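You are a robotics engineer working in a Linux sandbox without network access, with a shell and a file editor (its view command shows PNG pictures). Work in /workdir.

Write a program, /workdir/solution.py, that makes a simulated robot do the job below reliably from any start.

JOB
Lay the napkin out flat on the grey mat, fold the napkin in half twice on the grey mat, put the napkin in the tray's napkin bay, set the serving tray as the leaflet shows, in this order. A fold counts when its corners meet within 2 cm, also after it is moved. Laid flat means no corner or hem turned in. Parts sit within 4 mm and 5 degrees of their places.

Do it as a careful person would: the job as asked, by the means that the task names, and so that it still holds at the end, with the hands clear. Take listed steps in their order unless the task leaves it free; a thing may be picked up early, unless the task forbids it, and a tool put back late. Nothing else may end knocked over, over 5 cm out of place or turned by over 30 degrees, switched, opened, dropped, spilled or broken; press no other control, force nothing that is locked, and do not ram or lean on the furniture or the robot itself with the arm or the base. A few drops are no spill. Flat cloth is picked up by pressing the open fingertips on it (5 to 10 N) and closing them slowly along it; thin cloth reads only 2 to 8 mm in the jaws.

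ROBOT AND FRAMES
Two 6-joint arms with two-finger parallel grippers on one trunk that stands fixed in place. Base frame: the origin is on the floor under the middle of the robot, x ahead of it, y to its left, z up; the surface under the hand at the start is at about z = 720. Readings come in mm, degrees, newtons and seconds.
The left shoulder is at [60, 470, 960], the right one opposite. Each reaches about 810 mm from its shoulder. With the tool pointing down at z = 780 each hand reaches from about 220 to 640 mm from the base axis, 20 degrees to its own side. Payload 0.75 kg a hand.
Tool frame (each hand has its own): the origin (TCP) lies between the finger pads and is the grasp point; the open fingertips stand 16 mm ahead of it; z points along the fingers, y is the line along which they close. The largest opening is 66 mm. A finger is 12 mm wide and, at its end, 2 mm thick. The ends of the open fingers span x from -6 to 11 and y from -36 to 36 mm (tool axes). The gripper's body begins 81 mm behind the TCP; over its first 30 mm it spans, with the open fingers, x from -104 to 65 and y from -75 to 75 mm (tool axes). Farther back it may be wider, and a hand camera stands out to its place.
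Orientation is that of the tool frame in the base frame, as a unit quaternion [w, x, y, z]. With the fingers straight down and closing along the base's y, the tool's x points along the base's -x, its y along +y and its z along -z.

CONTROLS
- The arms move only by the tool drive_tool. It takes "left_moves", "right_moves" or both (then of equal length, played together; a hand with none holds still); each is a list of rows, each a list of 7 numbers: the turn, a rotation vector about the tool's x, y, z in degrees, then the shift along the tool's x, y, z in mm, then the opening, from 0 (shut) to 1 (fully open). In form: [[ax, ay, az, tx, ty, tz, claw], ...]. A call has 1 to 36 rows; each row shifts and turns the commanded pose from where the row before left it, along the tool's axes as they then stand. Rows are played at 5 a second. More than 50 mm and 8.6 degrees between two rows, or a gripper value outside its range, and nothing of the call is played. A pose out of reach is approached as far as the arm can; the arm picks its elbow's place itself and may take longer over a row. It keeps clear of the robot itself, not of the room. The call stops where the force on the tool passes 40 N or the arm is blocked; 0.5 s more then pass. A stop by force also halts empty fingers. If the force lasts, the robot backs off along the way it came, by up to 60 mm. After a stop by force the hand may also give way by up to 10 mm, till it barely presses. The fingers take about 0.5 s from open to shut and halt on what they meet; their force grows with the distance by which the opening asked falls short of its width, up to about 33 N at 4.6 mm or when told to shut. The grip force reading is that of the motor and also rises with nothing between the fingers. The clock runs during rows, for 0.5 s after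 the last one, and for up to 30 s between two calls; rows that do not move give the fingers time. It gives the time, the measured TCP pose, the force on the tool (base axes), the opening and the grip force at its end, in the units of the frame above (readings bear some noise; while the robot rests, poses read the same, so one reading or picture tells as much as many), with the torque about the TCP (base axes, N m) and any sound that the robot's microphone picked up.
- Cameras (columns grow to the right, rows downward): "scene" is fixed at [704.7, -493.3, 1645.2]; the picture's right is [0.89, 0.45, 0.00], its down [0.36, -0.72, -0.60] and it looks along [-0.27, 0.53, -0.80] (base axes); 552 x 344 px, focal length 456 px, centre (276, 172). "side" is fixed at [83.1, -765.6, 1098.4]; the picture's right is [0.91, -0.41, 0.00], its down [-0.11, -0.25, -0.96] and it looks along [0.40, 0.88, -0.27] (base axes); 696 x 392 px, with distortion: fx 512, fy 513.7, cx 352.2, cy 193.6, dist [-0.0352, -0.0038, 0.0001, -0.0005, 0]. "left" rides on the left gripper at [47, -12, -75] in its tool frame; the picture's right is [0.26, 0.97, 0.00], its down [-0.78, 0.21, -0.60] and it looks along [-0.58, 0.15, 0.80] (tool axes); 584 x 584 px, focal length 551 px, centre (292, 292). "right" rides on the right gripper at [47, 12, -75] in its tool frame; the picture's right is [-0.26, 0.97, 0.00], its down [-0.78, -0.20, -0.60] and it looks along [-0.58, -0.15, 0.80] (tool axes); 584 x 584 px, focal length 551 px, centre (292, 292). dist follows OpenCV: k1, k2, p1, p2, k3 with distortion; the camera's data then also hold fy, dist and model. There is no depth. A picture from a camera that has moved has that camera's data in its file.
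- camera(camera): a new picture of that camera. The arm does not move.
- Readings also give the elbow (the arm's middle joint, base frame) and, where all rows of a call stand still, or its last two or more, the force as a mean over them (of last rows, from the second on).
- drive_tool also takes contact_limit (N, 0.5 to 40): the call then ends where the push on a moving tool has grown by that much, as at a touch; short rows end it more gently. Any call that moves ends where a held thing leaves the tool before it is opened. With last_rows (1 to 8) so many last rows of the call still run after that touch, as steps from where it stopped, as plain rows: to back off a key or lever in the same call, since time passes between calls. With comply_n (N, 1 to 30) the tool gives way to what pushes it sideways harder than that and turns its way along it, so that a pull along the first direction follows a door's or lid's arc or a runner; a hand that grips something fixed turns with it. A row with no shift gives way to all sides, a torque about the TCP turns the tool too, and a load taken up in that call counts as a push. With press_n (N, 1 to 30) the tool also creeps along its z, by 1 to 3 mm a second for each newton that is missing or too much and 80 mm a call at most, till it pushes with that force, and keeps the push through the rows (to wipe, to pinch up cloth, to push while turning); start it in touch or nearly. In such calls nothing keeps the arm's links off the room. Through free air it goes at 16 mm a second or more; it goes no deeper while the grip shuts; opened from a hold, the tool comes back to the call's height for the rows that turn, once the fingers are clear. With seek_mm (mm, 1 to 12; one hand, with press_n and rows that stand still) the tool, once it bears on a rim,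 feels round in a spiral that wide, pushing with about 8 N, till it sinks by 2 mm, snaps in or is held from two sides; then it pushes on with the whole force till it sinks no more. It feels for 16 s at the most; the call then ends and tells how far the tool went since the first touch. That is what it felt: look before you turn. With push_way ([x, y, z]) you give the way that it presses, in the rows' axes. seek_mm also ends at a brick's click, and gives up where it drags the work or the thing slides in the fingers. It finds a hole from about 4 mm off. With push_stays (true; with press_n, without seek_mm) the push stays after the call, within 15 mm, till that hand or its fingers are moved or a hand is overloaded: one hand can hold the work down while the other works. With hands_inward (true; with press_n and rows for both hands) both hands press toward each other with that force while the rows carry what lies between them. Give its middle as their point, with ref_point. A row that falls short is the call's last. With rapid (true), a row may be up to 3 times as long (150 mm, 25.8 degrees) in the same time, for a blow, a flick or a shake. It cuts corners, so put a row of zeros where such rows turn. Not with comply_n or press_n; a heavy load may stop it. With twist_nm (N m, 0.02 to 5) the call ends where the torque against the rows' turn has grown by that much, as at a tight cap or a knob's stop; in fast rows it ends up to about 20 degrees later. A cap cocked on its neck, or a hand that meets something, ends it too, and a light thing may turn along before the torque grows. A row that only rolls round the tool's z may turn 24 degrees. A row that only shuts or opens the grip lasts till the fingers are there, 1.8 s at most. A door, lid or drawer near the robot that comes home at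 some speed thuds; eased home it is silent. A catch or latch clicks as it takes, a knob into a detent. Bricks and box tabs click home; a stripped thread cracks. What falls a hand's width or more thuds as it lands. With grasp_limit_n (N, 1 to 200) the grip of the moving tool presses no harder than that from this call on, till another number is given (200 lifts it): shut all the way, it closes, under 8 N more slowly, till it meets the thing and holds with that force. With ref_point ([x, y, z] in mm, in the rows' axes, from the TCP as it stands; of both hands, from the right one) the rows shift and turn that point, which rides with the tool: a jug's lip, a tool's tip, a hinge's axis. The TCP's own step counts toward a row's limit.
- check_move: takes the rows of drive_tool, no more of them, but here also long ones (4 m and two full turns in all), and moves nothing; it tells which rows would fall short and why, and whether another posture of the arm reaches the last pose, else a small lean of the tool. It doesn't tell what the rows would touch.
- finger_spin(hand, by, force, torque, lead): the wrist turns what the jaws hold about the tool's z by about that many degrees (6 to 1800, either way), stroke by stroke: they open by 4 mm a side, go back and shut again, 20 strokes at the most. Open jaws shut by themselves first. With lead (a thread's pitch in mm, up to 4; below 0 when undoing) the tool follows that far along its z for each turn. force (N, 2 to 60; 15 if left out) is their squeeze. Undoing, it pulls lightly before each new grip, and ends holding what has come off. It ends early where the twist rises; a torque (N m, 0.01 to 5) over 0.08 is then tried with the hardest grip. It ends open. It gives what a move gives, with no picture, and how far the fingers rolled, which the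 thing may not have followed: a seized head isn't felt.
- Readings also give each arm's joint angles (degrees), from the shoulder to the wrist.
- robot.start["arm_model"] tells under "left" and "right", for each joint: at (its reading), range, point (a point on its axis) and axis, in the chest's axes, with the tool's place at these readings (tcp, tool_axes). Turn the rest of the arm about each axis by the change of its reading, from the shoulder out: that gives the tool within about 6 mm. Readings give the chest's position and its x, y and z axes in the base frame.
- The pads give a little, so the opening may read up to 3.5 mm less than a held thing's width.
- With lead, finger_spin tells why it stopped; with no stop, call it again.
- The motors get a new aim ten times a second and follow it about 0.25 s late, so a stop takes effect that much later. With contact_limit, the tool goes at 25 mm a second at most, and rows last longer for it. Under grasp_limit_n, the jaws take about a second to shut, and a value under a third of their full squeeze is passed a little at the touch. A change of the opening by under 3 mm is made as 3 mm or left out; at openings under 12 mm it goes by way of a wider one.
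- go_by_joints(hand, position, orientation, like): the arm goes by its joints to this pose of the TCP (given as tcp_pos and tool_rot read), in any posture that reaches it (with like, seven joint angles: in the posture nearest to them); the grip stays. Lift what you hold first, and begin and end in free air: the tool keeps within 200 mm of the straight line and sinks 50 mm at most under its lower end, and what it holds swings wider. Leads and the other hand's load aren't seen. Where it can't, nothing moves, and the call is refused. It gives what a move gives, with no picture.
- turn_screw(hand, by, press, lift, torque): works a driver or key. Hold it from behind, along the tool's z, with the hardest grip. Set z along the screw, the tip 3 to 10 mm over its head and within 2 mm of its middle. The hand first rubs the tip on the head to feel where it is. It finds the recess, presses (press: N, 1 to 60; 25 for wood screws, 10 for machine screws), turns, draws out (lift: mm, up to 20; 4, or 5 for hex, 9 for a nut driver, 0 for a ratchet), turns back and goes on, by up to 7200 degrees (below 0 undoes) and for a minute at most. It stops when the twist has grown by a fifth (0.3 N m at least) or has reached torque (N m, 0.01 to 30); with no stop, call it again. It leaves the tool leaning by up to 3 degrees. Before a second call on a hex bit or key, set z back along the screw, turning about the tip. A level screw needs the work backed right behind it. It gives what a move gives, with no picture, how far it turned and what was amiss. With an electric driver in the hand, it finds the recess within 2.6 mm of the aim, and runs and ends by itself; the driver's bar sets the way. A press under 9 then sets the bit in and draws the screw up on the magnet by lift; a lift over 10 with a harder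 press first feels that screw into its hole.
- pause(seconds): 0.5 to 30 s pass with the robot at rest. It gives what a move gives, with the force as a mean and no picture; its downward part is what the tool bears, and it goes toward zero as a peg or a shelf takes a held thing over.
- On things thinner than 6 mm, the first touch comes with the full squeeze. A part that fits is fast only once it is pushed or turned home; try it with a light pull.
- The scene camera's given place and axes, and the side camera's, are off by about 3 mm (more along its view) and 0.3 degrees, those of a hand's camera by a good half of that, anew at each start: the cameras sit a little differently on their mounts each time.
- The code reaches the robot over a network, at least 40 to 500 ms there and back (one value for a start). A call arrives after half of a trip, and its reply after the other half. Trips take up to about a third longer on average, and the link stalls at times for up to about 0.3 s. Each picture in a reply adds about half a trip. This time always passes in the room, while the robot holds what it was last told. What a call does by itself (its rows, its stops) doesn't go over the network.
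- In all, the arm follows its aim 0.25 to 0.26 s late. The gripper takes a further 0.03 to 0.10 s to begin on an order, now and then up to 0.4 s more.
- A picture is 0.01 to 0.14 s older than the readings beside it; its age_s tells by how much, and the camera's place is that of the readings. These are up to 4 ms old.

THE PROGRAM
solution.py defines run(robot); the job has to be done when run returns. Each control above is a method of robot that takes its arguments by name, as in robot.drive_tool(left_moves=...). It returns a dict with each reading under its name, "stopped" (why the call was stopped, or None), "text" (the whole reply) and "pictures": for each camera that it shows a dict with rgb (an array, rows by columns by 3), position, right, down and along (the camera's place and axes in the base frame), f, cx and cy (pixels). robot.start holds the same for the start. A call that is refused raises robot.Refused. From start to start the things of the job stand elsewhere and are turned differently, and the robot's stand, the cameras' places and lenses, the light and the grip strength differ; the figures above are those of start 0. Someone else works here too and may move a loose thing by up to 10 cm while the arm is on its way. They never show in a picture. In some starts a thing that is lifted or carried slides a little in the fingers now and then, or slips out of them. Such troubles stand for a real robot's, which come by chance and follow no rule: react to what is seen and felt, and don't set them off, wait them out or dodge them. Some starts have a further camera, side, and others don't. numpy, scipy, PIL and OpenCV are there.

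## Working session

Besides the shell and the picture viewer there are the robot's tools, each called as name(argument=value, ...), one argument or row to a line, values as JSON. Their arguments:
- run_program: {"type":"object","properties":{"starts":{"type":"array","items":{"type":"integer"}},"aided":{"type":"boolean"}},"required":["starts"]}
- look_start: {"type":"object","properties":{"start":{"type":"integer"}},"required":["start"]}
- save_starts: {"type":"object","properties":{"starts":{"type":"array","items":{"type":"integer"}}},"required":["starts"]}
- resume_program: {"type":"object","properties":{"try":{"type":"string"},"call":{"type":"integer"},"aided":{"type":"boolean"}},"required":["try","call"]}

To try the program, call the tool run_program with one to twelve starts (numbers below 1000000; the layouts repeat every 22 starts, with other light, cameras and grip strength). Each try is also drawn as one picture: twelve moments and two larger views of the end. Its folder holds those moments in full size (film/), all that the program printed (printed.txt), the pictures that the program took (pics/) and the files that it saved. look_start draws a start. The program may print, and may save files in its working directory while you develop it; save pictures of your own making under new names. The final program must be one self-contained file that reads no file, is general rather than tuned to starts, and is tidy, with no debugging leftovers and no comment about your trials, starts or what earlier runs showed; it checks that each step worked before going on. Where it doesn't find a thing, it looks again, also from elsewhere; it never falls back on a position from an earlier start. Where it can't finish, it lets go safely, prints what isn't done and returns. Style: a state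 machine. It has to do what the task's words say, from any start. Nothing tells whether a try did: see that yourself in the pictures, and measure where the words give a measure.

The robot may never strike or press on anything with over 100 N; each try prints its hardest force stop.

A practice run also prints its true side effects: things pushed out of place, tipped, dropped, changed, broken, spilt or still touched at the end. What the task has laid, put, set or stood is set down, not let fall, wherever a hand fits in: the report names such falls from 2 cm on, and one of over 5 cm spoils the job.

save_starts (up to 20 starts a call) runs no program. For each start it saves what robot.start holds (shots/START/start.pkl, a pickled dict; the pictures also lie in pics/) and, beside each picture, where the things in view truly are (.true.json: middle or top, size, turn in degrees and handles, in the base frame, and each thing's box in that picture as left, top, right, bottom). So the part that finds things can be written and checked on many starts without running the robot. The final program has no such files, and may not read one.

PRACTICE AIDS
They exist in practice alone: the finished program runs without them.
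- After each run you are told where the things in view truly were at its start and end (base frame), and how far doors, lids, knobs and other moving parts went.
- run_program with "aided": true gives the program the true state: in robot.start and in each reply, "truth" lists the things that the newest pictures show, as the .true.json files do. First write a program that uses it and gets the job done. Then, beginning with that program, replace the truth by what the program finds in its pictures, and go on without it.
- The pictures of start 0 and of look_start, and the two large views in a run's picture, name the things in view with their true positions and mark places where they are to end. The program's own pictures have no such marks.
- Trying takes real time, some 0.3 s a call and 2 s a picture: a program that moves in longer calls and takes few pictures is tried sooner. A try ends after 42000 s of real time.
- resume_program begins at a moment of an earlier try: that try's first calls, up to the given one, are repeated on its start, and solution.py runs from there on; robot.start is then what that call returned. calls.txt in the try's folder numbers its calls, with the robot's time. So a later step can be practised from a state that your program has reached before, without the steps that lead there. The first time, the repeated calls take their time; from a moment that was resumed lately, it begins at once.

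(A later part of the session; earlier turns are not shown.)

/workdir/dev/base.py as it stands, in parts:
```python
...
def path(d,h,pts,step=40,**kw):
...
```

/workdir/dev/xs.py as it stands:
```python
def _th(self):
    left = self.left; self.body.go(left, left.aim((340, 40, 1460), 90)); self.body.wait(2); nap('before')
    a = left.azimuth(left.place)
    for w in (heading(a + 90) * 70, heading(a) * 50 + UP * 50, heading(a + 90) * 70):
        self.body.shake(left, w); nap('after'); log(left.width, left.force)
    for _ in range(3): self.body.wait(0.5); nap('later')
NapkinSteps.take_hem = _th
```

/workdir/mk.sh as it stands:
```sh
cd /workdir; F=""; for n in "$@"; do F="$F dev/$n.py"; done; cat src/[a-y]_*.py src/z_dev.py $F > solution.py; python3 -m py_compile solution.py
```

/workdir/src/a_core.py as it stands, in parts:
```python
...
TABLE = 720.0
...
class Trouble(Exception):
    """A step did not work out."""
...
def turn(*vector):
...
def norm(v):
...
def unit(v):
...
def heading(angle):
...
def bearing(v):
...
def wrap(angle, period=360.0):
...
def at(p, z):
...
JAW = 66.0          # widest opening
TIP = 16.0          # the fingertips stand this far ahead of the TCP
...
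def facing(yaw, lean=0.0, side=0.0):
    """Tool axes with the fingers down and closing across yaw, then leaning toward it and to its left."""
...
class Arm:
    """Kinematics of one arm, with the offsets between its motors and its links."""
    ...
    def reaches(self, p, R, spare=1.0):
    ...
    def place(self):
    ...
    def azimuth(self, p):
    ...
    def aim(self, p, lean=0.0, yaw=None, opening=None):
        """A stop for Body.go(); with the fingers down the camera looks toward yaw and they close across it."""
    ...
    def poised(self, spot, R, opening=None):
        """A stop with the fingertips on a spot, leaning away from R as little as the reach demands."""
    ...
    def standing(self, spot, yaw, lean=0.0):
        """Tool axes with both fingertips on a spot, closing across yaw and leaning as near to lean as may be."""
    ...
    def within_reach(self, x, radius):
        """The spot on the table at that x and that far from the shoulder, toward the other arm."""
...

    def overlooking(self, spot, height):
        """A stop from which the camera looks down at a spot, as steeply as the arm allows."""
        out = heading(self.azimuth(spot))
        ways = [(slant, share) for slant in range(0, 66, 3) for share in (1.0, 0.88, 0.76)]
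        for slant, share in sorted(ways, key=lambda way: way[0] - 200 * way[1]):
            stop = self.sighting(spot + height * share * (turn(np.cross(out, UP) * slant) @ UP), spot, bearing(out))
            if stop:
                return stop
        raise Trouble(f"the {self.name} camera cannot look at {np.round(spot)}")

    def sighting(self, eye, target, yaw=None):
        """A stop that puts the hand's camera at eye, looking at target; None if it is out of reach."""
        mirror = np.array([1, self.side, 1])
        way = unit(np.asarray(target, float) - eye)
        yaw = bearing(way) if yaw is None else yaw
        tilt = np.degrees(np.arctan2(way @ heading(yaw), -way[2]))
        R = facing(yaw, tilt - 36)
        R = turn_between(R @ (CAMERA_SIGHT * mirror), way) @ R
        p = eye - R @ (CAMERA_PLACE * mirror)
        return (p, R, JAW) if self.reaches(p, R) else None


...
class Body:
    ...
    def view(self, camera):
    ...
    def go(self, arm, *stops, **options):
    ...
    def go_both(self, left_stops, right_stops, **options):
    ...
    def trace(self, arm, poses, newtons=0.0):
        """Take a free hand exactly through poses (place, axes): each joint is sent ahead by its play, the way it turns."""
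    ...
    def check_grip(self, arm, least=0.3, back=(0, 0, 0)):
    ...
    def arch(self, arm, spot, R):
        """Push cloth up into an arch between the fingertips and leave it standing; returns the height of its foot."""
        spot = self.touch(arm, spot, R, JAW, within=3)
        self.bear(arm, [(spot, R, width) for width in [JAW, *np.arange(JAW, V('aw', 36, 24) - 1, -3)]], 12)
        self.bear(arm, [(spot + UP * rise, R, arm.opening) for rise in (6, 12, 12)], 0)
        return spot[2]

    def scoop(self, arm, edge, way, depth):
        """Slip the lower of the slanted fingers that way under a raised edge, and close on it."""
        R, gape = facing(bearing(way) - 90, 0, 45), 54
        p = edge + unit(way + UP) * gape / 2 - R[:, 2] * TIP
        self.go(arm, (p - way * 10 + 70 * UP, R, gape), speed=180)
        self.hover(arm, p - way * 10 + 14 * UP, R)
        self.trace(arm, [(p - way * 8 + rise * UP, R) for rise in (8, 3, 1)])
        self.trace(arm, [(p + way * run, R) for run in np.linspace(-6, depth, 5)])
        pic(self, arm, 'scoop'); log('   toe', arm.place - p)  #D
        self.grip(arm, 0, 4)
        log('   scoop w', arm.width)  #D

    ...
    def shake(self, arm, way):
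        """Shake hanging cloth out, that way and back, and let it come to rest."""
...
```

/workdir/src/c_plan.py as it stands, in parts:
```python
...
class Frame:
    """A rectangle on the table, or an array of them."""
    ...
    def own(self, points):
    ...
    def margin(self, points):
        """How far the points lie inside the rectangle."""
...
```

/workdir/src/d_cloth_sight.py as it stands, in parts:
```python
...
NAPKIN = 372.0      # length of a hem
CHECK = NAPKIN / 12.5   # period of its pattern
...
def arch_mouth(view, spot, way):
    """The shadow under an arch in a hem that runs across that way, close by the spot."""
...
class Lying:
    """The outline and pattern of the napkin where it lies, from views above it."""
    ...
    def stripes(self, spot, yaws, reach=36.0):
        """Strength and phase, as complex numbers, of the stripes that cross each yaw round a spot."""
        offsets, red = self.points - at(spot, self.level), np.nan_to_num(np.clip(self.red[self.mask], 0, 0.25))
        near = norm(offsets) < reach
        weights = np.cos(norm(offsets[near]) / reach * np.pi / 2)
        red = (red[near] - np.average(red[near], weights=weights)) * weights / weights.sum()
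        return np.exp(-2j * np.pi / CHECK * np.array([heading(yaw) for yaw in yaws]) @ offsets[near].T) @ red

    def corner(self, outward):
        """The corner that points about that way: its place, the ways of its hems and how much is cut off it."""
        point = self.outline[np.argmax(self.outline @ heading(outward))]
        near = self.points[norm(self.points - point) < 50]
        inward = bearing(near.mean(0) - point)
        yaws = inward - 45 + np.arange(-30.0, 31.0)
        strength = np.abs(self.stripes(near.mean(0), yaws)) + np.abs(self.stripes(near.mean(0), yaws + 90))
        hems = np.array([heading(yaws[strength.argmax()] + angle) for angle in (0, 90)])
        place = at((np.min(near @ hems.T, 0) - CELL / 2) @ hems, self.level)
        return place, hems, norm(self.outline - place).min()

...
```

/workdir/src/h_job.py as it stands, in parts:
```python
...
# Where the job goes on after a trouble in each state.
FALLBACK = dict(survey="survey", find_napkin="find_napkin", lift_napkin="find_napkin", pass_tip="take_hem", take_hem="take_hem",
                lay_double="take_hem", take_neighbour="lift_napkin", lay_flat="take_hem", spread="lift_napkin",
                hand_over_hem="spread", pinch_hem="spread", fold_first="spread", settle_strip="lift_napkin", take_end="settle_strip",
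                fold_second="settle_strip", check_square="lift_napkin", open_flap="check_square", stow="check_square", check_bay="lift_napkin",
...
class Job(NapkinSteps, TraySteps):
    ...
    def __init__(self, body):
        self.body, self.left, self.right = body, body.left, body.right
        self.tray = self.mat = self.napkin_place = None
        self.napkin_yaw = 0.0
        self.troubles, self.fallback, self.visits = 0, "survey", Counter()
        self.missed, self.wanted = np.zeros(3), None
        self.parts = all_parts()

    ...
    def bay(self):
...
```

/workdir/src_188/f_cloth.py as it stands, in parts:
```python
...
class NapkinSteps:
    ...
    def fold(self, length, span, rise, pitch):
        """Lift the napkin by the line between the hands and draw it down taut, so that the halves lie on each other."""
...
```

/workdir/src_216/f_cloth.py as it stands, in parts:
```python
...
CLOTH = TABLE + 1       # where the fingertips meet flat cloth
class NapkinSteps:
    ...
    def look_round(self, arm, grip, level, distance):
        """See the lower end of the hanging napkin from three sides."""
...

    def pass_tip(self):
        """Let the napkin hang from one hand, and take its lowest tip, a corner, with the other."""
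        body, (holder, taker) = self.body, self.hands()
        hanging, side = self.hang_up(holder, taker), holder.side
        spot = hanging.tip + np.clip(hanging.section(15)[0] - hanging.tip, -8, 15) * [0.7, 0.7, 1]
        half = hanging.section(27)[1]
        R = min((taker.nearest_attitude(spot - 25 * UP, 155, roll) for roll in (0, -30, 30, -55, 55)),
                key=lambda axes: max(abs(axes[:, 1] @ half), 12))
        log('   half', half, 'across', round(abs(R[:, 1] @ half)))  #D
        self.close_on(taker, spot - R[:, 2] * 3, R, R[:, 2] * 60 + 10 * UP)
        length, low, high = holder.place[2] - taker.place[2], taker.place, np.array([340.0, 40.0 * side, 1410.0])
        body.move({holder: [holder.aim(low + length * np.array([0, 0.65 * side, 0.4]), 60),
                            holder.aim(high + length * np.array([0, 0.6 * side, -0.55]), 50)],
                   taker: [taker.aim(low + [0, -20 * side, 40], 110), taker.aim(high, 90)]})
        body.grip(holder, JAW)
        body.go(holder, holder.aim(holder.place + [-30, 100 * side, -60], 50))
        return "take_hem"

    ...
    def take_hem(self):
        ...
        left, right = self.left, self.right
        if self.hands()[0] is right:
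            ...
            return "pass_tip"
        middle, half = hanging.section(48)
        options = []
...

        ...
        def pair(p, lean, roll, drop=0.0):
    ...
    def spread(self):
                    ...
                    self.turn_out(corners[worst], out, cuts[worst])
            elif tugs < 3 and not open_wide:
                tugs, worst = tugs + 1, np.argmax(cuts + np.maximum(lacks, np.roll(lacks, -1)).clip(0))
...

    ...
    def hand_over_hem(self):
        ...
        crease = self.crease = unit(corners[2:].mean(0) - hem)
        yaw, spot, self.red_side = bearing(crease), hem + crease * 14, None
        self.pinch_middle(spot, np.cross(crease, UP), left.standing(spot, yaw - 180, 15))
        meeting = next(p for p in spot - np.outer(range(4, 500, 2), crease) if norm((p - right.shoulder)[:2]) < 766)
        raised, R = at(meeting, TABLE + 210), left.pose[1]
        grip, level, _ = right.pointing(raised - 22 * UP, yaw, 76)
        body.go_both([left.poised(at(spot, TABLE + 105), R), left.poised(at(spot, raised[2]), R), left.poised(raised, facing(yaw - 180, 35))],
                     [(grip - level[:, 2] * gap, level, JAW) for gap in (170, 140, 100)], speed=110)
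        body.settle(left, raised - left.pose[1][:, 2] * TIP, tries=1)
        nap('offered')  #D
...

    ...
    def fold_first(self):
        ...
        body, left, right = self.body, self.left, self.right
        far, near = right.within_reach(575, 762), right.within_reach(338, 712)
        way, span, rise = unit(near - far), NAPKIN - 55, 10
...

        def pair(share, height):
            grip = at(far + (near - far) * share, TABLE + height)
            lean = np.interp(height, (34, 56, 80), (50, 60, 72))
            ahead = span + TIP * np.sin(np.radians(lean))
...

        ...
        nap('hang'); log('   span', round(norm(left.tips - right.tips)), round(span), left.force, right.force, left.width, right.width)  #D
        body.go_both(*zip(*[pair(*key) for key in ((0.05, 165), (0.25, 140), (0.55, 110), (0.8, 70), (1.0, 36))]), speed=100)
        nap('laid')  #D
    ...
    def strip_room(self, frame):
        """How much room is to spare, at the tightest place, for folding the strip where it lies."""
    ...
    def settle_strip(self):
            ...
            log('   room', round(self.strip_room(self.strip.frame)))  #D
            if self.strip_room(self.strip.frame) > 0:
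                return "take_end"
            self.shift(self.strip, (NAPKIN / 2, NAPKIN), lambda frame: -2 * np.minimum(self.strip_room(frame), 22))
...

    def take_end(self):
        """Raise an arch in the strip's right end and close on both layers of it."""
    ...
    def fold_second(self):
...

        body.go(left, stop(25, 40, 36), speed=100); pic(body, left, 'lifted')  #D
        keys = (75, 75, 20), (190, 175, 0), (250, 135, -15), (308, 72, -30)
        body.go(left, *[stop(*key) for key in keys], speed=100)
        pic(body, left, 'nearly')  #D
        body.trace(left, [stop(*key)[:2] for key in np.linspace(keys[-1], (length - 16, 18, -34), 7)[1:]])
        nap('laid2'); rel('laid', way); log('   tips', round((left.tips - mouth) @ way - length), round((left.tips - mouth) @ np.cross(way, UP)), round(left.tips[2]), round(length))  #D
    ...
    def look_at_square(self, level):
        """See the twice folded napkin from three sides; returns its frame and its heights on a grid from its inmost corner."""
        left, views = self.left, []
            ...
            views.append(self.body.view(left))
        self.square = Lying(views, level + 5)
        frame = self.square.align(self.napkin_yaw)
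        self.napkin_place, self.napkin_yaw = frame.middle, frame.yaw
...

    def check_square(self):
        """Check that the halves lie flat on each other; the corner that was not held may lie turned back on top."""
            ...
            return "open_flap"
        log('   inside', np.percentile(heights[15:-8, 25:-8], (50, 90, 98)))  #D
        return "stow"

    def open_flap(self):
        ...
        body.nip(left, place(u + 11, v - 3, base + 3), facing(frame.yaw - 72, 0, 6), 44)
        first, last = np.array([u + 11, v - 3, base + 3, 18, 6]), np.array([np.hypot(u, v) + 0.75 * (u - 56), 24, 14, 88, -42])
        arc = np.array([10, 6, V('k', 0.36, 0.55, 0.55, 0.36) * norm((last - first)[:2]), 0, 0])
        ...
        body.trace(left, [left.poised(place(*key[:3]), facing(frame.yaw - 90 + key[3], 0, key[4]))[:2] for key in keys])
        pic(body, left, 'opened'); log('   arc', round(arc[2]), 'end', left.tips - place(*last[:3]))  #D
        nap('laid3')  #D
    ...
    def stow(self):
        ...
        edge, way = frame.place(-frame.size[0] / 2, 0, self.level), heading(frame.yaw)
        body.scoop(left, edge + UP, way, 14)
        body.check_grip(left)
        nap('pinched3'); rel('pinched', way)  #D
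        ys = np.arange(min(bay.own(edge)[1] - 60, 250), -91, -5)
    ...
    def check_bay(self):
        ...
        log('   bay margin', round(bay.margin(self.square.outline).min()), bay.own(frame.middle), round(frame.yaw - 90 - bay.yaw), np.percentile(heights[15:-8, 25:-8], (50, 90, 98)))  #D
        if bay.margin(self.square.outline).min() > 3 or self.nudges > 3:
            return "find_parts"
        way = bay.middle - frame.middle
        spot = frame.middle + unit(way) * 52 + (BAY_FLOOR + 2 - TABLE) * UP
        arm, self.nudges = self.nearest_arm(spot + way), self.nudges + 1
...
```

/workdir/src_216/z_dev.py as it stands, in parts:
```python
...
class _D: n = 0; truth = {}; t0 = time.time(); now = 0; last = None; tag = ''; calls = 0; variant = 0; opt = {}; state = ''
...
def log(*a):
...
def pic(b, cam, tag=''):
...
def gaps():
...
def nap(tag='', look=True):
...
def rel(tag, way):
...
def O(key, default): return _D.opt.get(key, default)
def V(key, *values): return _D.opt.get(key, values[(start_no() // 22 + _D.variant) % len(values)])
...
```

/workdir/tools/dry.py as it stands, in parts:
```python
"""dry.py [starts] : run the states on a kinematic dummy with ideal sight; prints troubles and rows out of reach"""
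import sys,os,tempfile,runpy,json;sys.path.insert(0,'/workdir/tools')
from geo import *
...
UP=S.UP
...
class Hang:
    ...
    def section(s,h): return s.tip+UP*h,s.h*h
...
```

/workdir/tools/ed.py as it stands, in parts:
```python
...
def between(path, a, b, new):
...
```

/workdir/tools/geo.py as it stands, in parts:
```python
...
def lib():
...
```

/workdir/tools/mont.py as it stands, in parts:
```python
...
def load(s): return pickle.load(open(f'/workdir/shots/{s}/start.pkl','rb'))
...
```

run_program(
  starts=[102,121,167,144],
  aided=true,
)

```text
start 102: the program ran to its end; ended at 94 s after 59 calls; force stops 0; side effects: table napkin is still touched; picture: runs/217_start102/film.png
truly, at the start (base frame, mm): napkin middle [415.0, 73.0, 747.0], its own corners [[334.0, 179.0, 727.0], [352.0, 7.0, 727.0], [408.0, 63.0, 797.0], [513.0, 160.0, 727.0]], 21% lying open; grey mat top [568.0, 420.0, 720.0], turned -90.0 degrees; serving tray middle [444.0, 77.0, 730.0], turned -95.0 degrees; oil cruet middle [549.0, -239.0, 767.0], turned 122.0 degrees; yellow stopper middle [370.0, -236.0, 733.0], turned -101.0 degrees; salt pot middle [639.0, -277.0, 743.0], turned -172.0 degrees; blue lid middle [523.0, -317.0, 732.0], turned 49.0 degrees; oregano pot middle [389.0, -354.0, 743.0], turned 141.0 degrees; green lid middle [445.0, -207.0, 732.0], turned -121.0 degrees; pepper pot middle [307.0, -213.0, 743.0], turned -80.0 degrees; black lid middle [313.0, -288.0, 732.0], turned -73.0 degrees; caper jar middle [493.0, -475.0, 753.0], turned -90.0 degrees; olive oil tin middle [362.0, -475.0, 740.0], turned 0.0 degrees; sea salt box middle [583.0, -470.0, 740.0], turned -86.0 degrees; tray leaflet middle [800.0, -107.0, 853.0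], turned -90.0 degrees; shipping label middle [643.0, -595.0, 795.0], turned -90.0 degrees
truly, at the end (base frame, mm): napkin middle [320.0, -13.0, 1245.0], its own corners [[297.0, 15.0, 1460.0], [345.0, -82.0, 1173.0], [349.0, -5.0, 997.0], [285.0, -39.0, 1165.0]], 8% lying open; grey mat top [568.0, 420.0, 720.0], turned -90.0 degrees; tray's napkin bay top [406.0, 82.0, 726.0], turned -95.0 degrees; serving tray middle [446.0, 78.0, 730.0], turned -95.0 degrees; oil cruet middle [549.0, -239.0, 767.0], turned 122.0 degrees; yellow stopper middle [370.0, -236.0, 733.0], turned -101.0 degrees; salt pot middle [639.0, -277.0, 743.0], turned -172.0 degrees; blue lid middle [523.0, -317.0, 732.0], turned 49.0 degrees; oregano pot middle [389.0, -354.0, 743.0], turned 141.0 degrees; green lid middle [445.0, -207.0, 732.0], turned -121.0 degrees; pepper pot middle [307.0, -213.0, 743.0], turned -80.0 degrees; black lid middle [313.0, -288.0, 732.0], turned -73.0 degrees; olive oil tin middle [362.0, -475.0, 740.0], turned 0.0 degrees; caper jar middle [493.0, -475.0, 753.0], turned -90.0 degrees
truly, parts that move: brown carton left bottom flap turns from 90 (shut) to 0 (open) degrees: 0 at the start, 0 to 0 on the way, 0 at the end; brown carton left wall turns from 90 (shut) to 0 (open) degrees: 2 at the start, 2 to 2 on the way, 2 at the end; brown carton left top flap turns from 90 (shut) to 0 (open) degrees: 0 at the start, 0 to 0 on the way, 0 at the end

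start 121: the program ran to its end; ended at 129 s after 59 calls; force stops 0; side effects: table napkin is still touched; picture: runs/217_start121/film.png
truly, at the start (base frame, mm): napkin middle [454.0, 46.0, 747.0], its own corners [[362.0, 143.0, 727.0], [399.0, -26.0, 727.0], [448.0, 36.0, 797.0], [542.0, 145.0, 727.0]], 21% lying open; grey mat top [568.0, 420.0, 720.0], turned -90.0 degrees; tray's napkin bay top [443.0, 53.0, 726.0], turned -89.0 degrees; serving tray middle [483.0, 54.0, 730.0], turned -89.0 degrees; oil cruet middle [561.0, -192.0, 767.0], turned -93.0 degrees; yellow stopper middle [673.0, -303.0, 733.0], turned -124.0 degrees; salt pot middle [477.0, -245.0, 743.0], turned -82.0 degrees; blue lid middle [478.0, -318.0, 732.0], turned 104.0 degrees; oregano pot middle [471.0, -167.0, 743.0], turned -83.0 degrees; green lid middle [338.0, -212.0, 732.0], turned -68.0 degrees; pepper pot middle [560.0, -287.0, 743.0], turned -101.0 degrees; black lid middle [368.0, -304.0, 732.0], turned -111.0 degrees; olive oil tin middle [362.0, -475.0, 740.0], turned 0.0 degrees
truly, at the end (base frame, mm): napkin middle [310.0, -9.0, 1251.0], its own corners [[296.0, 5.0, 1451.0], [312.0, -73.0, 1156.0], [289.0, -4.0, 1005.0], [278.0, -24.0, 1183.0]], 7% lying open; grey mat top [568.0, 420.0, 720.0], turned -90.0 degrees; tray's napkin bay top [443.0, 53.0, 726.0], turned -89.0 degrees; serving tray middle [483.0, 54.0, 730.0], turned -89.0 degrees; oil cruet middle [561.0, -192.0, 767.0], turned -93.0 degrees; yellow stopper middle [673.0, -303.0, 733.0], turned -124.0 degrees; salt pot middle [477.0, -245.0, 743.0], turned -82.0 degrees; blue lid middle [478.0, -318.0, 732.0], turned 104.0 degrees; oregano pot middle [471.0, -167.0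, 743.0], turned -83.0 degrees; green lid middle [338.0, -212.0, 732.0], turned -68.0 degrees; pepper pot middle [560.0, -287.0, 743.0], turned -101.0 degrees; black lid middle [368.0, -304.0, 732.0], turned -111.0 degrees; olive oil tin middle [362.0, -475.0, 740.0], turned 0.0 degrees; caper jar middle [493.0, -475.0, 753.0], turned -90.0 degrees
truly, parts that move: brown carton left bottom flap turns from 90 (shut) to 0 (open) degrees: 0 at the start, 0 to 0 on the way, 0 at the end; brown carton left wall turns from 90 (shut) to 0 (open) degrees: 2 at the start, 2 to 2 on the way, 2 at the end; brown carton left top flap turns from 90 (shut) to 0 (open) degrees: 0 at the start, 0 to 0 on the way, 0 at the end

start 167: the program ran to its end; ended at 110 s after 59 calls; force stops 0; side effects: table napkin is still touched; picture: runs/217_start167/film.png
truly, at the start (base frame, mm): napkin middle [455.0, 15.0, 747.0], its own corners [[372.0, 120.0, 727.0], [393.0, -52.0, 727.0], [448.0, 5.0, 797.0], [552.0, 104.0, 727.0]], 21% lying open; grey mat top [568.0, 420.0, 720.0], turned -90.0 degrees; tray's napkin bay top [444.0, 23.0, 726.0], turned -94.0 degrees; serving tray middle [484.0, 20.0, 730.0], turned -94.0 degrees; oil cruet middle [652.0, -290.0, 767.0], turned -179.0 degrees; yellow stopper middle [451.0, -296.0, 733.0], turned 156.0 degrees; salt pot middle [565.0, -201.0, 743.0], turned 58.0 degrees; blue lid middle [639.0, -182.0, 732.0], turned 158.0 degrees; oregano pot middle [583.0, -301.0, 743.0], turned 67.0 degrees; green lid middle [482.0, -171.0, 732.0], turned -93.0 degrees; pepper pot middle [321.0, -196.0, 743.0], turned -38.0 degrees; black lid middle [398.0, -230.0, 732.0], turned -135.0 degrees; brown carton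 back bottom flap middle [331.0, -815.0, 731.0], turned to 0.0 degrees (shut 90.0, open 0.0); brown carton front bottom flap middle [331.0, -675.0, 722.0], turned to 0.0 degrees (shut 90.0, open 0.0); brown carton left bottom flap middle [335.0, -640.0, 728.0], turned to 0.0 degrees (shut 90.0, open 0.0); brown carton back wall middle [418.0, -815.0, 731.0], turned to 178.0 degrees (shut 90.0, open 0.0)
truly, at the end (base frame, mm): napkin middle [329.0, -3.0, 1253.0], its own corners [[311.0, 28.0, 1461.0], [306.0, -95.0, 1182.0], [314.0, -1.0, 1005.0], [312.0, -46.0, 1178.0]], 8% lying open; grey mat top [568.0, 420.0, 720.0], turned -90.0 degrees; tray's napkin bay top [444.0, 23.0, 726.0], turned -94.0 degrees; serving tray middle [484.0, 20.0, 730.0], turned -94.0 degrees; oil cruet middle [652.0, -290.0, 767.0], turned -179.0 degrees; yellow stopper middle [451.0, -296.0, 733.0], turned 156.0 degrees; salt pot middle [565.0, -201.0, 743.0], turned 58.0 degrees; blue lid middle [639.0, -182.0, 732.0], turned 158.0 degrees; oregano pot middle [583.0, -301.0, 743.0], turned 67.0 degrees; green lid middle [482.0, -171.0, 732.0], turned -93.0 degrees; pepper pot middle [321.0, -196.0, 743.0], turned -38.0 degrees; black lid middle [398.0, -230.0, 732.0], turned -135.0 degrees; olive oil tin middle [362.0, -475.0, 740.0], turned 0.0 degrees; caper jar middle [493.0, -475.0, 753.0], turned -90.0 degrees
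truly, parts that move: brown carton back bottom flap turns from 90 (shut) to 0 (open) degrees: 0 at the start, 0 to 0 on the way, 0 at the end; brown carton front bottom flap turns from 90 (shut) to 0 (open) degrees: 0 at the start, 0 to 0 on the way, 0 at the end; brown carton left bottom flap turns from 90 (shut) to 0 (open) degrees: 0 at the start, 0 to 0 on the way, 0 at the end; brown carton back wall turns from 90 (shut) to 0 (open) degrees: 178 at the start, 178 to 178 on the way, 178 at the end; brown carton left wall turns from 90 (shut) to 0 (open) degrees: 2 at the start, 2 to 2 on the way, 2 at the end; brown carton left top flap turns from 90 (shut) to 0 (open) degrees: 0 at the start, 0 to 0 on the way, 0 at the end

start 144: the program ran to its end; ended at 102 s after 59 calls; force stops 0; side effects: table napkin is still touched; picture: runs/217_start144/film.png
truly, at the start (base frame, mm): napkin middle [470.0, -55.0, 747.0], its own corners [[391.0, 53.0, 727.0], [407.0, -119.0, 727.0], [463.0, -64.0, 797.0], [570.0, 32.0, 727.0]], 21% lying open; grey mat top [568.0, 320.0, 720.0], turned -90.0 degrees; tray's napkin bay top [460.0, -47.0, 726.0], turned -96.0 degrees; serving tray middle [500.0, -51.0, 730.0], turned -96.0 degrees; oil cruet middle [653.0, -349.0, 767.0], turned -63.0 degrees; yellow stopper middle [638.0, -283.0, 733.0], turned 119.0 degrees; salt pot middle [502.0, -270.0, 743.0], turned -93.0 degrees; blue lid middle [487.0, -378.0, 732.0], turned 43.0 degrees; oregano pot middle [422.0, -300.0, 743.0], turned -60.0 degrees; green lid middle [396.0, -407.0, 732.0], turned -133.0 degrees; pepper pot middle [310.0, -297.0, 743.0], turned 149.0 degrees; black lid middle [301.0, -384.0, 732.0], turned -100.0 degrees
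truly, at the end (base frame, mm): napkin middle [332.0, -5.0, 1259.0], its own corners [[312.0, 7.0, 1444.0], [297.0, -42.0, 1158.0], [344.0, 5.0, 1017.0], [288.0, 27.0, 1186.0]], 8% lying open; grey mat top [568.0, 320.0, 720.0], turned -90.0 degrees; tray's napkin bay top [460.0, -47.0, 726.0], turned -96.0 degrees; serving tray middle [500.0, -51.0, 730.0], turned -96.0 degrees; oil cruet middle [653.0, -349.0, 767.0], turned -63.0 degrees; yellow stopper middle [638.0, -283.0, 733.0], turned 119.0 degrees; salt pot middle [502.0, -270.0, 743.0], turned -93.0 degrees; blue lid middle [487.0, -378.0, 732.0], turned 43.0 degrees; oregano pot middle [422.0, -300.0, 743.0], turned -60.0 degrees; green lid middle [396.0, -407.0, 732.0], turned -133.0 degrees; pepper pot middle [310.0, -297.0, 743.0], turned 149.0 degrees; black lid middle [301.0, -384.0, 732.0], turned -100.0 degrees; olive oil tin middle [362.0, -575.0, 740.0], turned 0.0 degrees
truly, parts that move: brown carton left bottom flap turns from 90 (shut) to 0 (open) degrees: 0 at the start, 0 to 0 on the way, 0 at the end
```

```bash
cd /workdir; for d in runs/217_start*; do echo $d; sed -n '/== take_hem/,$p' $d/log.txt | sed 's/ open.*gaps/ /' | cut -c1-150; done
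```

```text
runs/217_start102
[41] == take_hem t=74.0 real=123
[44] before NAP [[334, 53, 1451], [336, -71, 1168], [364, 29, 989], [332, -45, 1161]]  [308, 206, 189, 306, 463, 27]
[47] after NAP [[335, 43, 1440], [376, -51, 1151], [369, 25, 976], [315, -11, 1145]]  [306, 190, 181, 300, 465, 73]
[47] 1.7 [ 5.3 -8.   9.6]
[48]    SHORT left hand  row 1 (row 1: the arm is stretched; short by 18.0 mm and 0.0 degrees)
[50] after NAP [[338, 39, 1461], [386, -59, 1175], [388, 21, 998], [324, -14, 1166]]  [306, 194, 183, 300, 466, 77]
[50] 1.7 [-2.3  2.8 -3.6]
[51]    SHORT left hand  row 2 (row 2: the arm is stretched; short by 23.0 mm and 0.0 degrees)
[53] after NAP [[297, 15, 1460], [341, -72, 1171], [326, -13, 997], [285, -36, 1164]]  [305, 184, 173, 300, 464, 66]
[53] 1.7 [-0.9  2.6 -2.3]
[55] later NAP [[297, 15, 1460], [346, -83, 1173], [353, -9, 997], [287, -41, 1164]]  [307, 191, 182, 301, 466, 72]
[57] later NAP [[297, 15, 1460], [346, -84, 1173], [354, -7, 997], [286, -40, 1164]]  [307, 192, 183, 301, 467, 74]
[59] later NAP [[297, 15, 1460], [345, -82, 1173], [349, -6, 997], [285, -39, 1165]]  [306, 191, 182, 300, 466, 74]
[59] == end t=93.6 real=197
runs/217_start121
[41] == take_hem t=102.8 real=202
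[44] before NAP [[341, 44, 1438], [357, -28, 1145], [319, 25, 994], [323, -2, 1172]]  [302, 164, 180, 270, 444, 50]
[47] after NAP [[349, 36, 1432], [369, -38, 1137], [341, 28, 986], [338, 1, 1164]]  [304, 167, 180, 270, 446, 56]
[47] 1.6 [ 6.4 -8.3 11.1]
[48]    SHORT left hand  row 1 (row 1: the arm is stretched; short by 21.0 mm and 0.0 degrees)
[50] after NAP [[350, 37, 1450], [369, -38, 1155], [340, 26, 1005], [337, 2, 1182]]  [304, 165, 178, 270, 445, 57]
[50] 1.6 [-1.8  3.  -4. ]
[51]    SHORT left hand  row 2 (row 2: the arm is stretched; short by 12.0 mm and 0.0 degrees)
[53] after NAP [[296, 4, 1451], [297, -77, 1157], [264, -12, 1007], [263, -28, 1185]]  [304, 166, 178, 269, 445, 65]
[53] 1.6 [-0.7  3.1 -2.9]
[55] later NAP [[296, 5, 1451], [311, -73, 1156], [284, -5, 1005], [276, -25, 1184]]  [305, 167, 180, 269, 446, 65]
[57] later NAP [[296, 5, 1451], [312, -72, 1156], [293, 0, 1005], [280, -21, 1183]]  [305, 168, 179, 269, 446, 65]
[59] later NAP [[296, 5, 1451], [311, -73, 1156], [291, -3, 1005], [279, -23, 1183]]  [305, 167, 179, 269, 446, 65]
[59] == end t=128.4 real=297
runs/217_start144
[41] == take_hem t=80.3 real=151
[44] before NAP [[342, 31, 1424], [300, 12, 1140], [323, 29, 999], [300, 19, 1169]]  [287, 143, 171, 258, 425, 29]
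[47] after NAP [[339, 31, 1426], [320, -11, 1139], [373, 28, 1000], [313, 52, 1169]]  [290, 153, 180, 259, 427, 70]
[47] 1.6 [ 4.7 -7.5  9.6]
[48]    SHORT left hand  row 1 (row 1: the arm is stretched; short by 19.0 mm and 0.0 degrees)
[50] after NAP [[342, 27, 1445], [324, -20, 1159], [373, 26, 1019], [314, 43, 1187]]  [290, 155, 178, 260, 427, 69]
[50] 1.6 [-1.4  2.8 -3.6]
[51]    SHORT left hand  row 2 (row 2: the arm is stretched; short by 35.0 mm and 0.0 degrees)
[53] after NAP [[312, 7, 1444], [295, -36, 1157], [352, 11, 1018], [285, 32, 1187]]  [290, 157, 183, 259, 427, 74]
[53] 1.6 [-0.5  1.9 -1.2]
[55] later NAP [[312, 7, 1443], [298, -45, 1158], [345, 1, 1017], [293, 24, 1185]]  [290, 155, 177, 259, 427, 74]
[57] later NAP [[312, 7, 1444], [297, -41, 1158], [345, 7, 1017], [289, 28, 1186]]  [290, 156, 179, 259, 428, 74]
[59] later NAP [[312, 7, 1444], [297, -41, 1158], [344, 5, 1017], [288, 27, 1186]]  [290, 155, 179, 259, 428, 74]
[59] == end t=101.4 real=246
runs/217_start167
[41] == take_hem t=85.1 real=133
[44] before NAP [[335, 58, 1452], [333, -57, 1173], [327, 14, 999], [340, -31, 1176]]  [301, 188, 183, 290, 455, 27]
[47] after NAP [[335, 51, 1447], [332, -67, 1166], [352, 32, 990], [342, -19, 1163]]  [304, 202, 180, 292, 457, 49]
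[47] 1.7 [ 5.5 -8.8 11.2]
[48]    SHORT left hand  row 1 (row 1: the arm is stretched; short by 19.0 mm and 0.0 degrees)
[50] after NAP [[336, 49, 1466], [333, -73, 1187], [338, 22, 1010], [335, -24, 1183]]  [304, 200, 179, 292, 456, 49]
[50] 1.7 [-2.5  3.5 -4.8]
[51]    SHORT left hand  row 2 (row 2: the arm is stretched; short by 33.0 mm and 0.0 degrees)
[53] after NAP [[311, 28, 1461], [305, -90, 1181], [316, 13, 1005], [311, -40, 1178]]  [303, 204, 181, 291, 456, 50]
[53] 1.7 [ 0.  -1.2  1.2]
[55] later NAP [[311, 28, 1461], [306, -92, 1181], [323, 4, 1005], [318, -46, 1178]]  [304, 201, 180, 292, 456, 47]
[57] later NAP [[311, 28, 1461], [306, -94, 1182], [316, 0, 1005], [313, -46, 1178]]  [304, 200, 179, 292, 456, 48]
[59] later NAP [[311, 28, 1461], [305, -95, 1182], [313, -2, 1005], [311, -47, 1178]]  [304, 200, 178, 292, 456, 48]
[59] == end t=109.4 real=237
```

```bash
cd /workdir && python3 - <<'E'
import sys;sys.path.insert(0,'/workdir/tools'); from ed import *
# core
between(A,"    def overlooking(self, spot, height):","    def sighting(",'''    def overlooking(self, spot, height, rolls=(0,)):
        """A stop from which the camera looks down at a spot, as steeply as the arm allows with one of the rolls."""
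        out = heading(self.azimuth(spot))
        ways = [(slant, share, roll) for slant in range(0, 66, 3) for share in (1.0, 0.88, 0.76) for roll in rolls]
        for slant, share, roll in sorted(ways, key=lambda way: way[0] - 200 * way[1] + abs(way[2]) / 30):
            stop = self.sighting(spot + height * share * (turn(np.cross(out, UP) * slant) @ UP), spot, bearing(out) + roll)
            if stop:
                return stop
        raise Trouble(f"the {self.name} camera cannot look at {np.round(spot)}")

''')
between(A,"    def scoop(self, arm, edge, way, depth):","        self.go(arm, (p - way * 10 + 70","""    def scoop(self, arm, edge, way, depth, slant=45):
        \"\"\"Slip the lower of the slanted fingers that way under a raised edge, and close on it.\"\"\"
        R, gape = facing(bearing(way) - 90, 0, slant), 54
        p = edge + R[:, 1] * gape / 2 - R[:, 2] * TIP
""")
sub(A,"V('aw', 36, 24) - 1","29")
# sight
sub(D,'''    def corner(self, outward):''','''    def threads(self, spot, yaws, reach=36.0):
        """That one of the yaws along which the threads run round a spot."""
        return yaws[np.argmax(np.abs(self.stripes(spot, yaws, reach)) + np.abs(self.stripes(spot, yaws + 90, reach)))]

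    def extent(self, spot, yaw):
        """The length along the thread through a spot that runs about that way, and how far past a red stripe's middle it ends."""
        yaw = self.threads(spot, yaw + np.arange(-12, 12.1, 0.5), 44)
        runs, sides = Frame(spot, yaw, self.frame.size).own(self.points).T
        lanes = [runs[np.abs(sides - side) < 1.5] for side in range(-15, 16, 3)]
        near, far = np.median([(lane.min(initial=0), lane.max(initial=0)) for lane in lanes], 0)
        return far - near, far + CHECK * np.angle(self.stripes(spot, [yaw], 44)[0]) / (2 * np.pi)

    def corner(self, outward):''')
between(D,"        inward = bearing(near.mean(0) - point)","        place = at((np.min(near",'''        yaw = self.threads(near.mean(0), bearing(near.mean(0) - point) - 45 + np.arange(-30.0, 31.0))
        hems = heading([yaw, yaw + 90])
''')
sub(D,'''        near = norm(offsets) < reach
''','''        near = norm(offsets) < reach
        if not near.any():
            raise Trouble("the napkin lies out of shape")
''')
# steps
between(F,"        self.body.go(left, left.aim((340, 40, 1460), 90))","        middle, half = hanging.section(48)",'''        self.body.go(left, left.aim((340, 40, 1460), 90))
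        try:
            hanging = self.look_round(right, left.place, 980, 290)
        except Trouble:
            hanging = None
        if not hanging or left.place[2] - hanging.tip[2] < 1.17 * NAPKIN:
            return "pass_tip" if self.visits["shake_out"] else "shake_out"
''')
sub(F,'''    def pass_tip(self):''','''    def shake_out(self):
        """Shake the hanging napkin, in case its lower end is caught in a fold."""
        self.body.go(self.left, self.left.aim((360, 130, 1300), 75))
        self.body.shake(self.left, heading(self.left.azimuth(self.left.place) + 90) * 70)
        return "take_hem"

    def pass_tip(self):''')
sub(F,"elif tugs < 3 and","elif tugs < 2 and")
sub(F,'''        yaw, spot, self.red_side = bearing(crease), hem + crease * 14, None
''','''        yaw, spot, self.red_side = bearing(crease), hem + crease * 14, None
        # Each hem halves a stripe, and the opposite hem one of the other colour.
        for first, second, way in (("left", "right", yaw), ("far", "near", yaw - 90)):
            ends = [self.flat.extent(corners.mean(0) + heading(out) * 125, out)[1] for out in (way, way + 180)]
            self.red_hems[first] = abs(wrap(ends[0], CHECK)) < abs(wrap(ends[1], CHECK))
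            self.red_hems[second] = not self.red_hems[first]
            log('   hems', first, wrap(np.array(ends), CHECK))  #D
''')
sub(F,"right.within_reach(338, 712)","right.within_reach(308, 712)")
sub(F,"((0.05, 165), (0.25, 140), (0.55, 110), (0.8, 70), (1.0, 36))]), speed=100)","keys]), speed=100)")
sub(F,"        body.go_both(*zip(*[pair(*key) for key in keys","        keys = (0.03, 172), (0.18, 156), (0.42, 136), (0.64, 102), (0.84, 62), (1.0, 36)\n        body.go_both(*zip(*[pair(*key) for key in keys")
sub(F,'''            if self.strip_room(self.strip.frame) > 0:
                return "take_end"''','''            if self.strip_room(self.strip.frame) > 0:
                return "check_strip"''')
between(F,"    def take_end(self):","        body.go(left, stop(25, 40, 36)",'''    def overhang(self, napkin, spot, yaw, hem):
        """The folded napkin's length that way through a spot, and how far it reaches past the hem of its top layer."""
        length, end = napkin.extent(spot, yaw)
        return length, wrap(end - 10 - (0 if self.red_hems[hem] else CHECK / 2), CHECK) + 10

    def check_strip(self):
        """Check that the corners meet at both ends of the strip."""
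        frame, self.strip_gaps = self.strip.frame, {}
        for hem, side in (("right", -1), ("left", 1)):
            spot = frame.place(frame.size[0] / 2 - 56, side * (frame.size[1] / 2 - 56))
            width, bare = self.overhang(self.strip, spot, frame.yaw, "far")
            self.strip_gaps[hem] = np.array([self.overhang(self.strip, spot, frame.yaw + 90 * side, hem)[1], max(bare, 2 * width - NAPKIN)])
            log('   strip', hem, round(width), round(bare), self.strip_gaps[hem])  #D
        rel('strip', heading(frame.yaw + 90))  #D
        if max(map(norm, self.strip_gaps.values())) > O('strip', 16):
            raise Trouble("the corners of the first fold do not meet")
        return "take_end"

    def take_edge(self, spot, way, depth, least):
        """Raise an arch in the edge that faces against that way, and close on all its layers; returns where it was taken."""
        body, left, side = self.body, self.left, np.cross(way, UP)
        R = left.standing(spot + way * 26, bearing(way))
        self.level = body.arch(left, spot + way * 26, R)
        body.go(left, (left.place + 55 * UP - way * 25 + side * 12, R, JAW))
        _D.tag = 'arch!'  #D
        mouth = arch_mouth(body.view(left), at(spot + side * 8, TABLE), way) + side * 2.5
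        body.scoop(left, at(mouth, self.level + 1.5), way, depth)
        body.check_grip(left, least, -way * 25)
        return mouth

    def take_end(self):
        """Take the strip's right end near its corners."""
        corners, edge = self.strip.corners()[0], self.strip.hem(self.strip.frame.yaw + 180)
        way = unit(edge[20:170].mean(0) - edge[-170:-20].mean(0))
        rel('start', way)  #D
        end, goal = (corners[first] + unit(corners[last] - corners[first]) * 137 for first, last in ((0, 1), (3, 2)))
        mouth = self.take_edge(end, way, 10, 1.55)
        self.fold = mouth, way, (goal - mouth) @ way, 0.4 * (end - mouth) @ np.cross(way, UP)
        return "fold_second"

    def fold_second(self):
        """Carry the strip's right end over onto its left one, turned so that the side that is not held trails."""
        body, left, (mouth, way, length, aside) = self.body, self.left, self.fold

        def stop(run, height, pitch, yaw=0.0):
            spot = mouth + (way + np.cross(way, UP) * aside / length) * run
            return left.poised(at(spot, TABLE + height), facing(bearing(way) - 90 + yaw, 0, pitch))

''')
sub(F,"keys = (75, 75, 20), (190, 175, 0), (250, 135, -15), (308, 72, -30)","y = V('yaw2', 0, 25)  #D\n        keys = (75, 75, 20, 0), (190, 165, 0, y), (250, 130, -15, y), (308, 72, -30, y / 2)")
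sub(F,"(length - 16, 18, -34), 7)","(length - 16, 18, -34, 0), 7)")
between(F,"        self.square = Lying(views, level + 5)","        frame = self.square.align",'''        self.body.go(left, left.overlooking(self.napkin_place, 400, (0, 90, -90, 155, -155)), speed=230)
        _D.tag = 'stereo'  #D
        views.append(self.body.view(left))
        self.square = Lying(views[-1:], level + 5)
        if len(self.square.hidden):
            self.square = Lying(views, level + 5)
''')
sub(F,'"""See the twice folded napkin from three sides;','"""See the twice folded napkin from four sides;')
sub(F,'''    def check_square(self):''','''    def corner_gap(self, heights):
        """How far apart the four corners of the folded napkin lie, at the most."""
        frame = self.square.frame
        spot = frame.place(frame.size[0] / 2 - 48, 48 - frame.size[1] / 2)
        length, bare_end = self.overhang(self.square, spot, frame.yaw, "right")
        width, bare_side = self.overhang(self.square, spot, frame.yaw - 90, "near")
        gap = np.hypot(max(bare_end + self.strip_gaps["right"][0], 2 * (length - 185)), max(bare_side, 1.4 * (width - 184)))
        log('   GAP', round(gap), 'true', max(gaps()) if _D.truth else '', np.round([length, bare_end, width, bare_side]), 'inside', np.percentile(heights[28:-4, 25:-4], (50, 90, 98)), 'corner', np.median(heights[-12:-4, -12:-4]))  #D
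        return gap

    def check_square(self):''')
sub(F,'''        log('   inside', np.percentile(heights[15:-8, 25:-8], (50, 90, 98)))  #D
''','''        if self.corner_gap(heights) > O('square', 24):
            raise Trouble("the corners of the second fold do not meet")
''')
between(F,"        first, last = np.array([u + 11","        pic(body, left, 'opened')",'''        first, last = np.array([u + 11, v - 3, base + 3, 18, 6]), np.array([np.hypot(u, v) + 2, 24, 14, 88, -42])
        arc = np.array([10, 6, 0.45 * norm((last - first)[:2]), 0, 0])
        keys = [first + (last - first) * (1 - np.cos(angle)) / 2 + arc * np.sin(angle) for angle in np.linspace(0, np.pi, 13)[1:]]
        for stretch in (keys[:-2], keys[-2:]):
            body.trace(left, [left.poised(place(*key[:3]), facing(frame.yaw - 90 + key[3], 0, key[4]))[:2] for key in stretch])
''')
between(F,"        body.scoop(left, edge + UP, way, 14)","        nap('pinched3')",'''        if self.visits["stow"] == 1 and V('plain', 0, 0, 1):
            body.scoop(left, edge - 0.5 * UP, way, 18, 55)
            body.check_grip(left, 2.15, -way * 25)
        else:
            self.take_edge(at(edge, CLOTH), way, 12, 2.15)
''')
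sub(F,'''        if bay.margin(self.square.outline).min() > 3 or self.nudges > 3:
''','''        if bay.margin(self.square.outline).min() > 3 or self.nudges > 3:
            if self.corner_gap(heights) > O('bay', 17):
                raise Trouble("the corners have shifted on the way to the bay")
''')
sub(H,'pass_tip="take_hem", take_hem="take_hem",','shake_out="take_hem", pass_tip="take_hem", take_hem="take_hem",')
sub(H,'take_end="settle_strip",','check_strip="lift_napkin", take_end="settle_strip",')
sub(H,"        self.napkin_yaw = 0.0\n","        self.napkin_yaw, self.red_hems = 0.0, {}\n")
E
sh mk.sh main; cat tools/seq.py | head -20; cd tools; timeout 500 python3 dry.py "[3,10,0]" '{"until":"find_parts"}' 2>&1 | tail -12 | cut -c1-250
```

```text
"""seq.py RUN: the states of each start, abbreviated"""
import re,glob,sys
A=dict(survey='S',lift_napkin='L',take_hem='h',pass_tip='p',lay_double='D',take_neighbour='N',lay_flat='F',spread='s',hand_over_hem='O',pinch_hem='o',fold_first='1',settle_strip='e',take_end='t',open_flap='f',find_napkin='?',find_parts='P',seat_part='+',check_tray='C',press_cap='^',fold_second='2',check_square='c',stow='W',check_bay='B',recover='')
for f in sorted(glob.glob(f'/workdir/runs/{sys.argv[1]}_*/log.txt'),key=lambda f:int(f.split('start')[1].split('/')[0])):
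    o=''
    for l in open(f):
        m=re.match(r'\[(\d+)\] == (\w+)',l)
        if m: o+=(f' [{m[1]}]' if m[2] in('lift_napkin',) else '')+A.get(m[2],'')
        if '!!' in l: o+='!'
    print(f.split('/')[3][9:],o[:170])
start 3
    shake_out jump left [ 40.9 -15.9  89.1  13.8  32.7 -13.6] [ 63.6 -14.6  87.9 -25.9  35.   25.7]
fold_first: the right hand cannot reach [308. 198. 756.]
    time 252
start 10
fold_first: the right hand cannot reach [308. 197. 756.]
    time 174
start 0
    lift_napkin body low left 742 [271.8  74.1 729.8]
fold_first: the right hand cannot reach [308. 197. 756.]
    time 176
```

```bash
cd /workdir && sed -i "s/recover=''/recover='',shake_out='k',check_strip='v'/" tools/seq.py && python3 - <<'E'
import sys;sys.path.insert(0,'/workdir/tools')
from geo import *
S=lib();st=pickle.load(open('/workdir/shots/0/start.pkl','rb'));a=S.Arm('right',st)
for r in (690,700,712):
  for x in (300,310,320,330,338):
    p=S.at(a.within_reach(x,r),756)
    print(r,x,[l for l in range(20,72,3) if a.reaches(p,S.facing(68.5,l))],[l for l in range(20,72,3) if a.reaches(p,S.facing(80,l))])
E
```

```text
690 300 [] []
690 310 [] [32, 35, 38, 41, 44, 47, 50, 53, 56, 59, 62]
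690 320 [32, 35, 38, 41, 44, 47, 50, 53] [35, 38, 41, 44, 47, 50, 53, 56, 59, 62, 65, 68, 71]
690 330 [32, 35, 38, 41, 44, 47, 50, 53, 56, 59, 62, 65, 68, 71] [35, 38, 41, 44, 47, 50, 53, 56, 59, 62, 65, 68, 71]
690 338 [32, 35, 38, 41, 44, 47, 50, 53, 56, 59, 62, 65, 68, 71] [35, 38, 41, 44, 47, 50, 53, 56, 59, 62, 65, 68, 71]
700 300 [] []
700 310 [] [38, 41, 44, 47, 50, 53, 56, 59, 62]
700 320 [38, 41, 44, 47, 50, 53] [38, 41, 44, 47, 50, 53, 56, 59, 62, 65, 68, 71]
700 330 [38, 41, 44, 47, 50, 53, 56, 59, 62, 65, 68, 71] [38, 41, 44, 47, 50, 53, 56, 59, 62, 65, 68, 71]
700 338 [38, 41, 44, 47, 50, 53, 56, 59, 62, 65, 68, 71] [38, 41, 44, 47, 50, 53, 56, 59, 62, 65, 68, 71]
712 300 [] []
712 310 [] [44, 47, 50, 53, 56, 59, 62]
712 320 [44, 47, 50, 53] [44, 47, 50, 53, 56, 59, 62, 65, 68, 71]
712 330 [44, 47, 50, 53, 56, 59, 62, 65, 68, 71] [47, 50, 53, 56, 59, 62, 65, 68]
712 338 [44, 47, 50, 53, 56, 59, 62, 65, 68, 71] [47, 50, 53, 56, 59, 62, 65, 68]
```

```bash
cd /workdir && python3 - <<'E'
import sys;sys.path.insert(0,'/workdir/tools'); from ed import *
sub(F,"right.within_reach(575, 762), right.within_reach(308, 712)","right.within_reach(min(595, self.tray.middle[0] + 212), 762), right.within_reach(324, 712)")
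E
sh mk.sh main; cd tools; timeout 500 python3 dry.py "[3,10,0]" '{"until":"find_parts","strip":99,"square":99,"bay":99}' 2>&1 | tail -12 | cut -c1-250; cat ../plan.json
```

```text
    shake_out jump left [ 40.9 -15.9  89.1  13.8  32.7 -13.6] [ 63.6 -14.6  87.9 -25.9  35.   25.7]
    fold_first body low right 741 [339.6 184.5 765.3]
    take_end body low left 740 [461.2 182.5 735.3]
    time 515
start 10
    fold_first body low right 741 [339.6 184.5 765.3]
    take_end body low left 742 [531.3 433.5 736.8]
    time 324
start 0
    lift_napkin body low left 742 [271.8  74.1 729.8]
    fold_first body low right 742 [349.6 180.9 772.6]
    time 326
{"all":{"troubles":30,"real":2100,"until":"find_parts"},"queue":[]}
```

```bash
cd /workdir && sed -i 's/(34, 56, 80), (50, 60, 72))/(36, 58, 84), (48, 58, 72))/' src/f_cloth.py && sh mk.sh main
```

```text
(no output)
```

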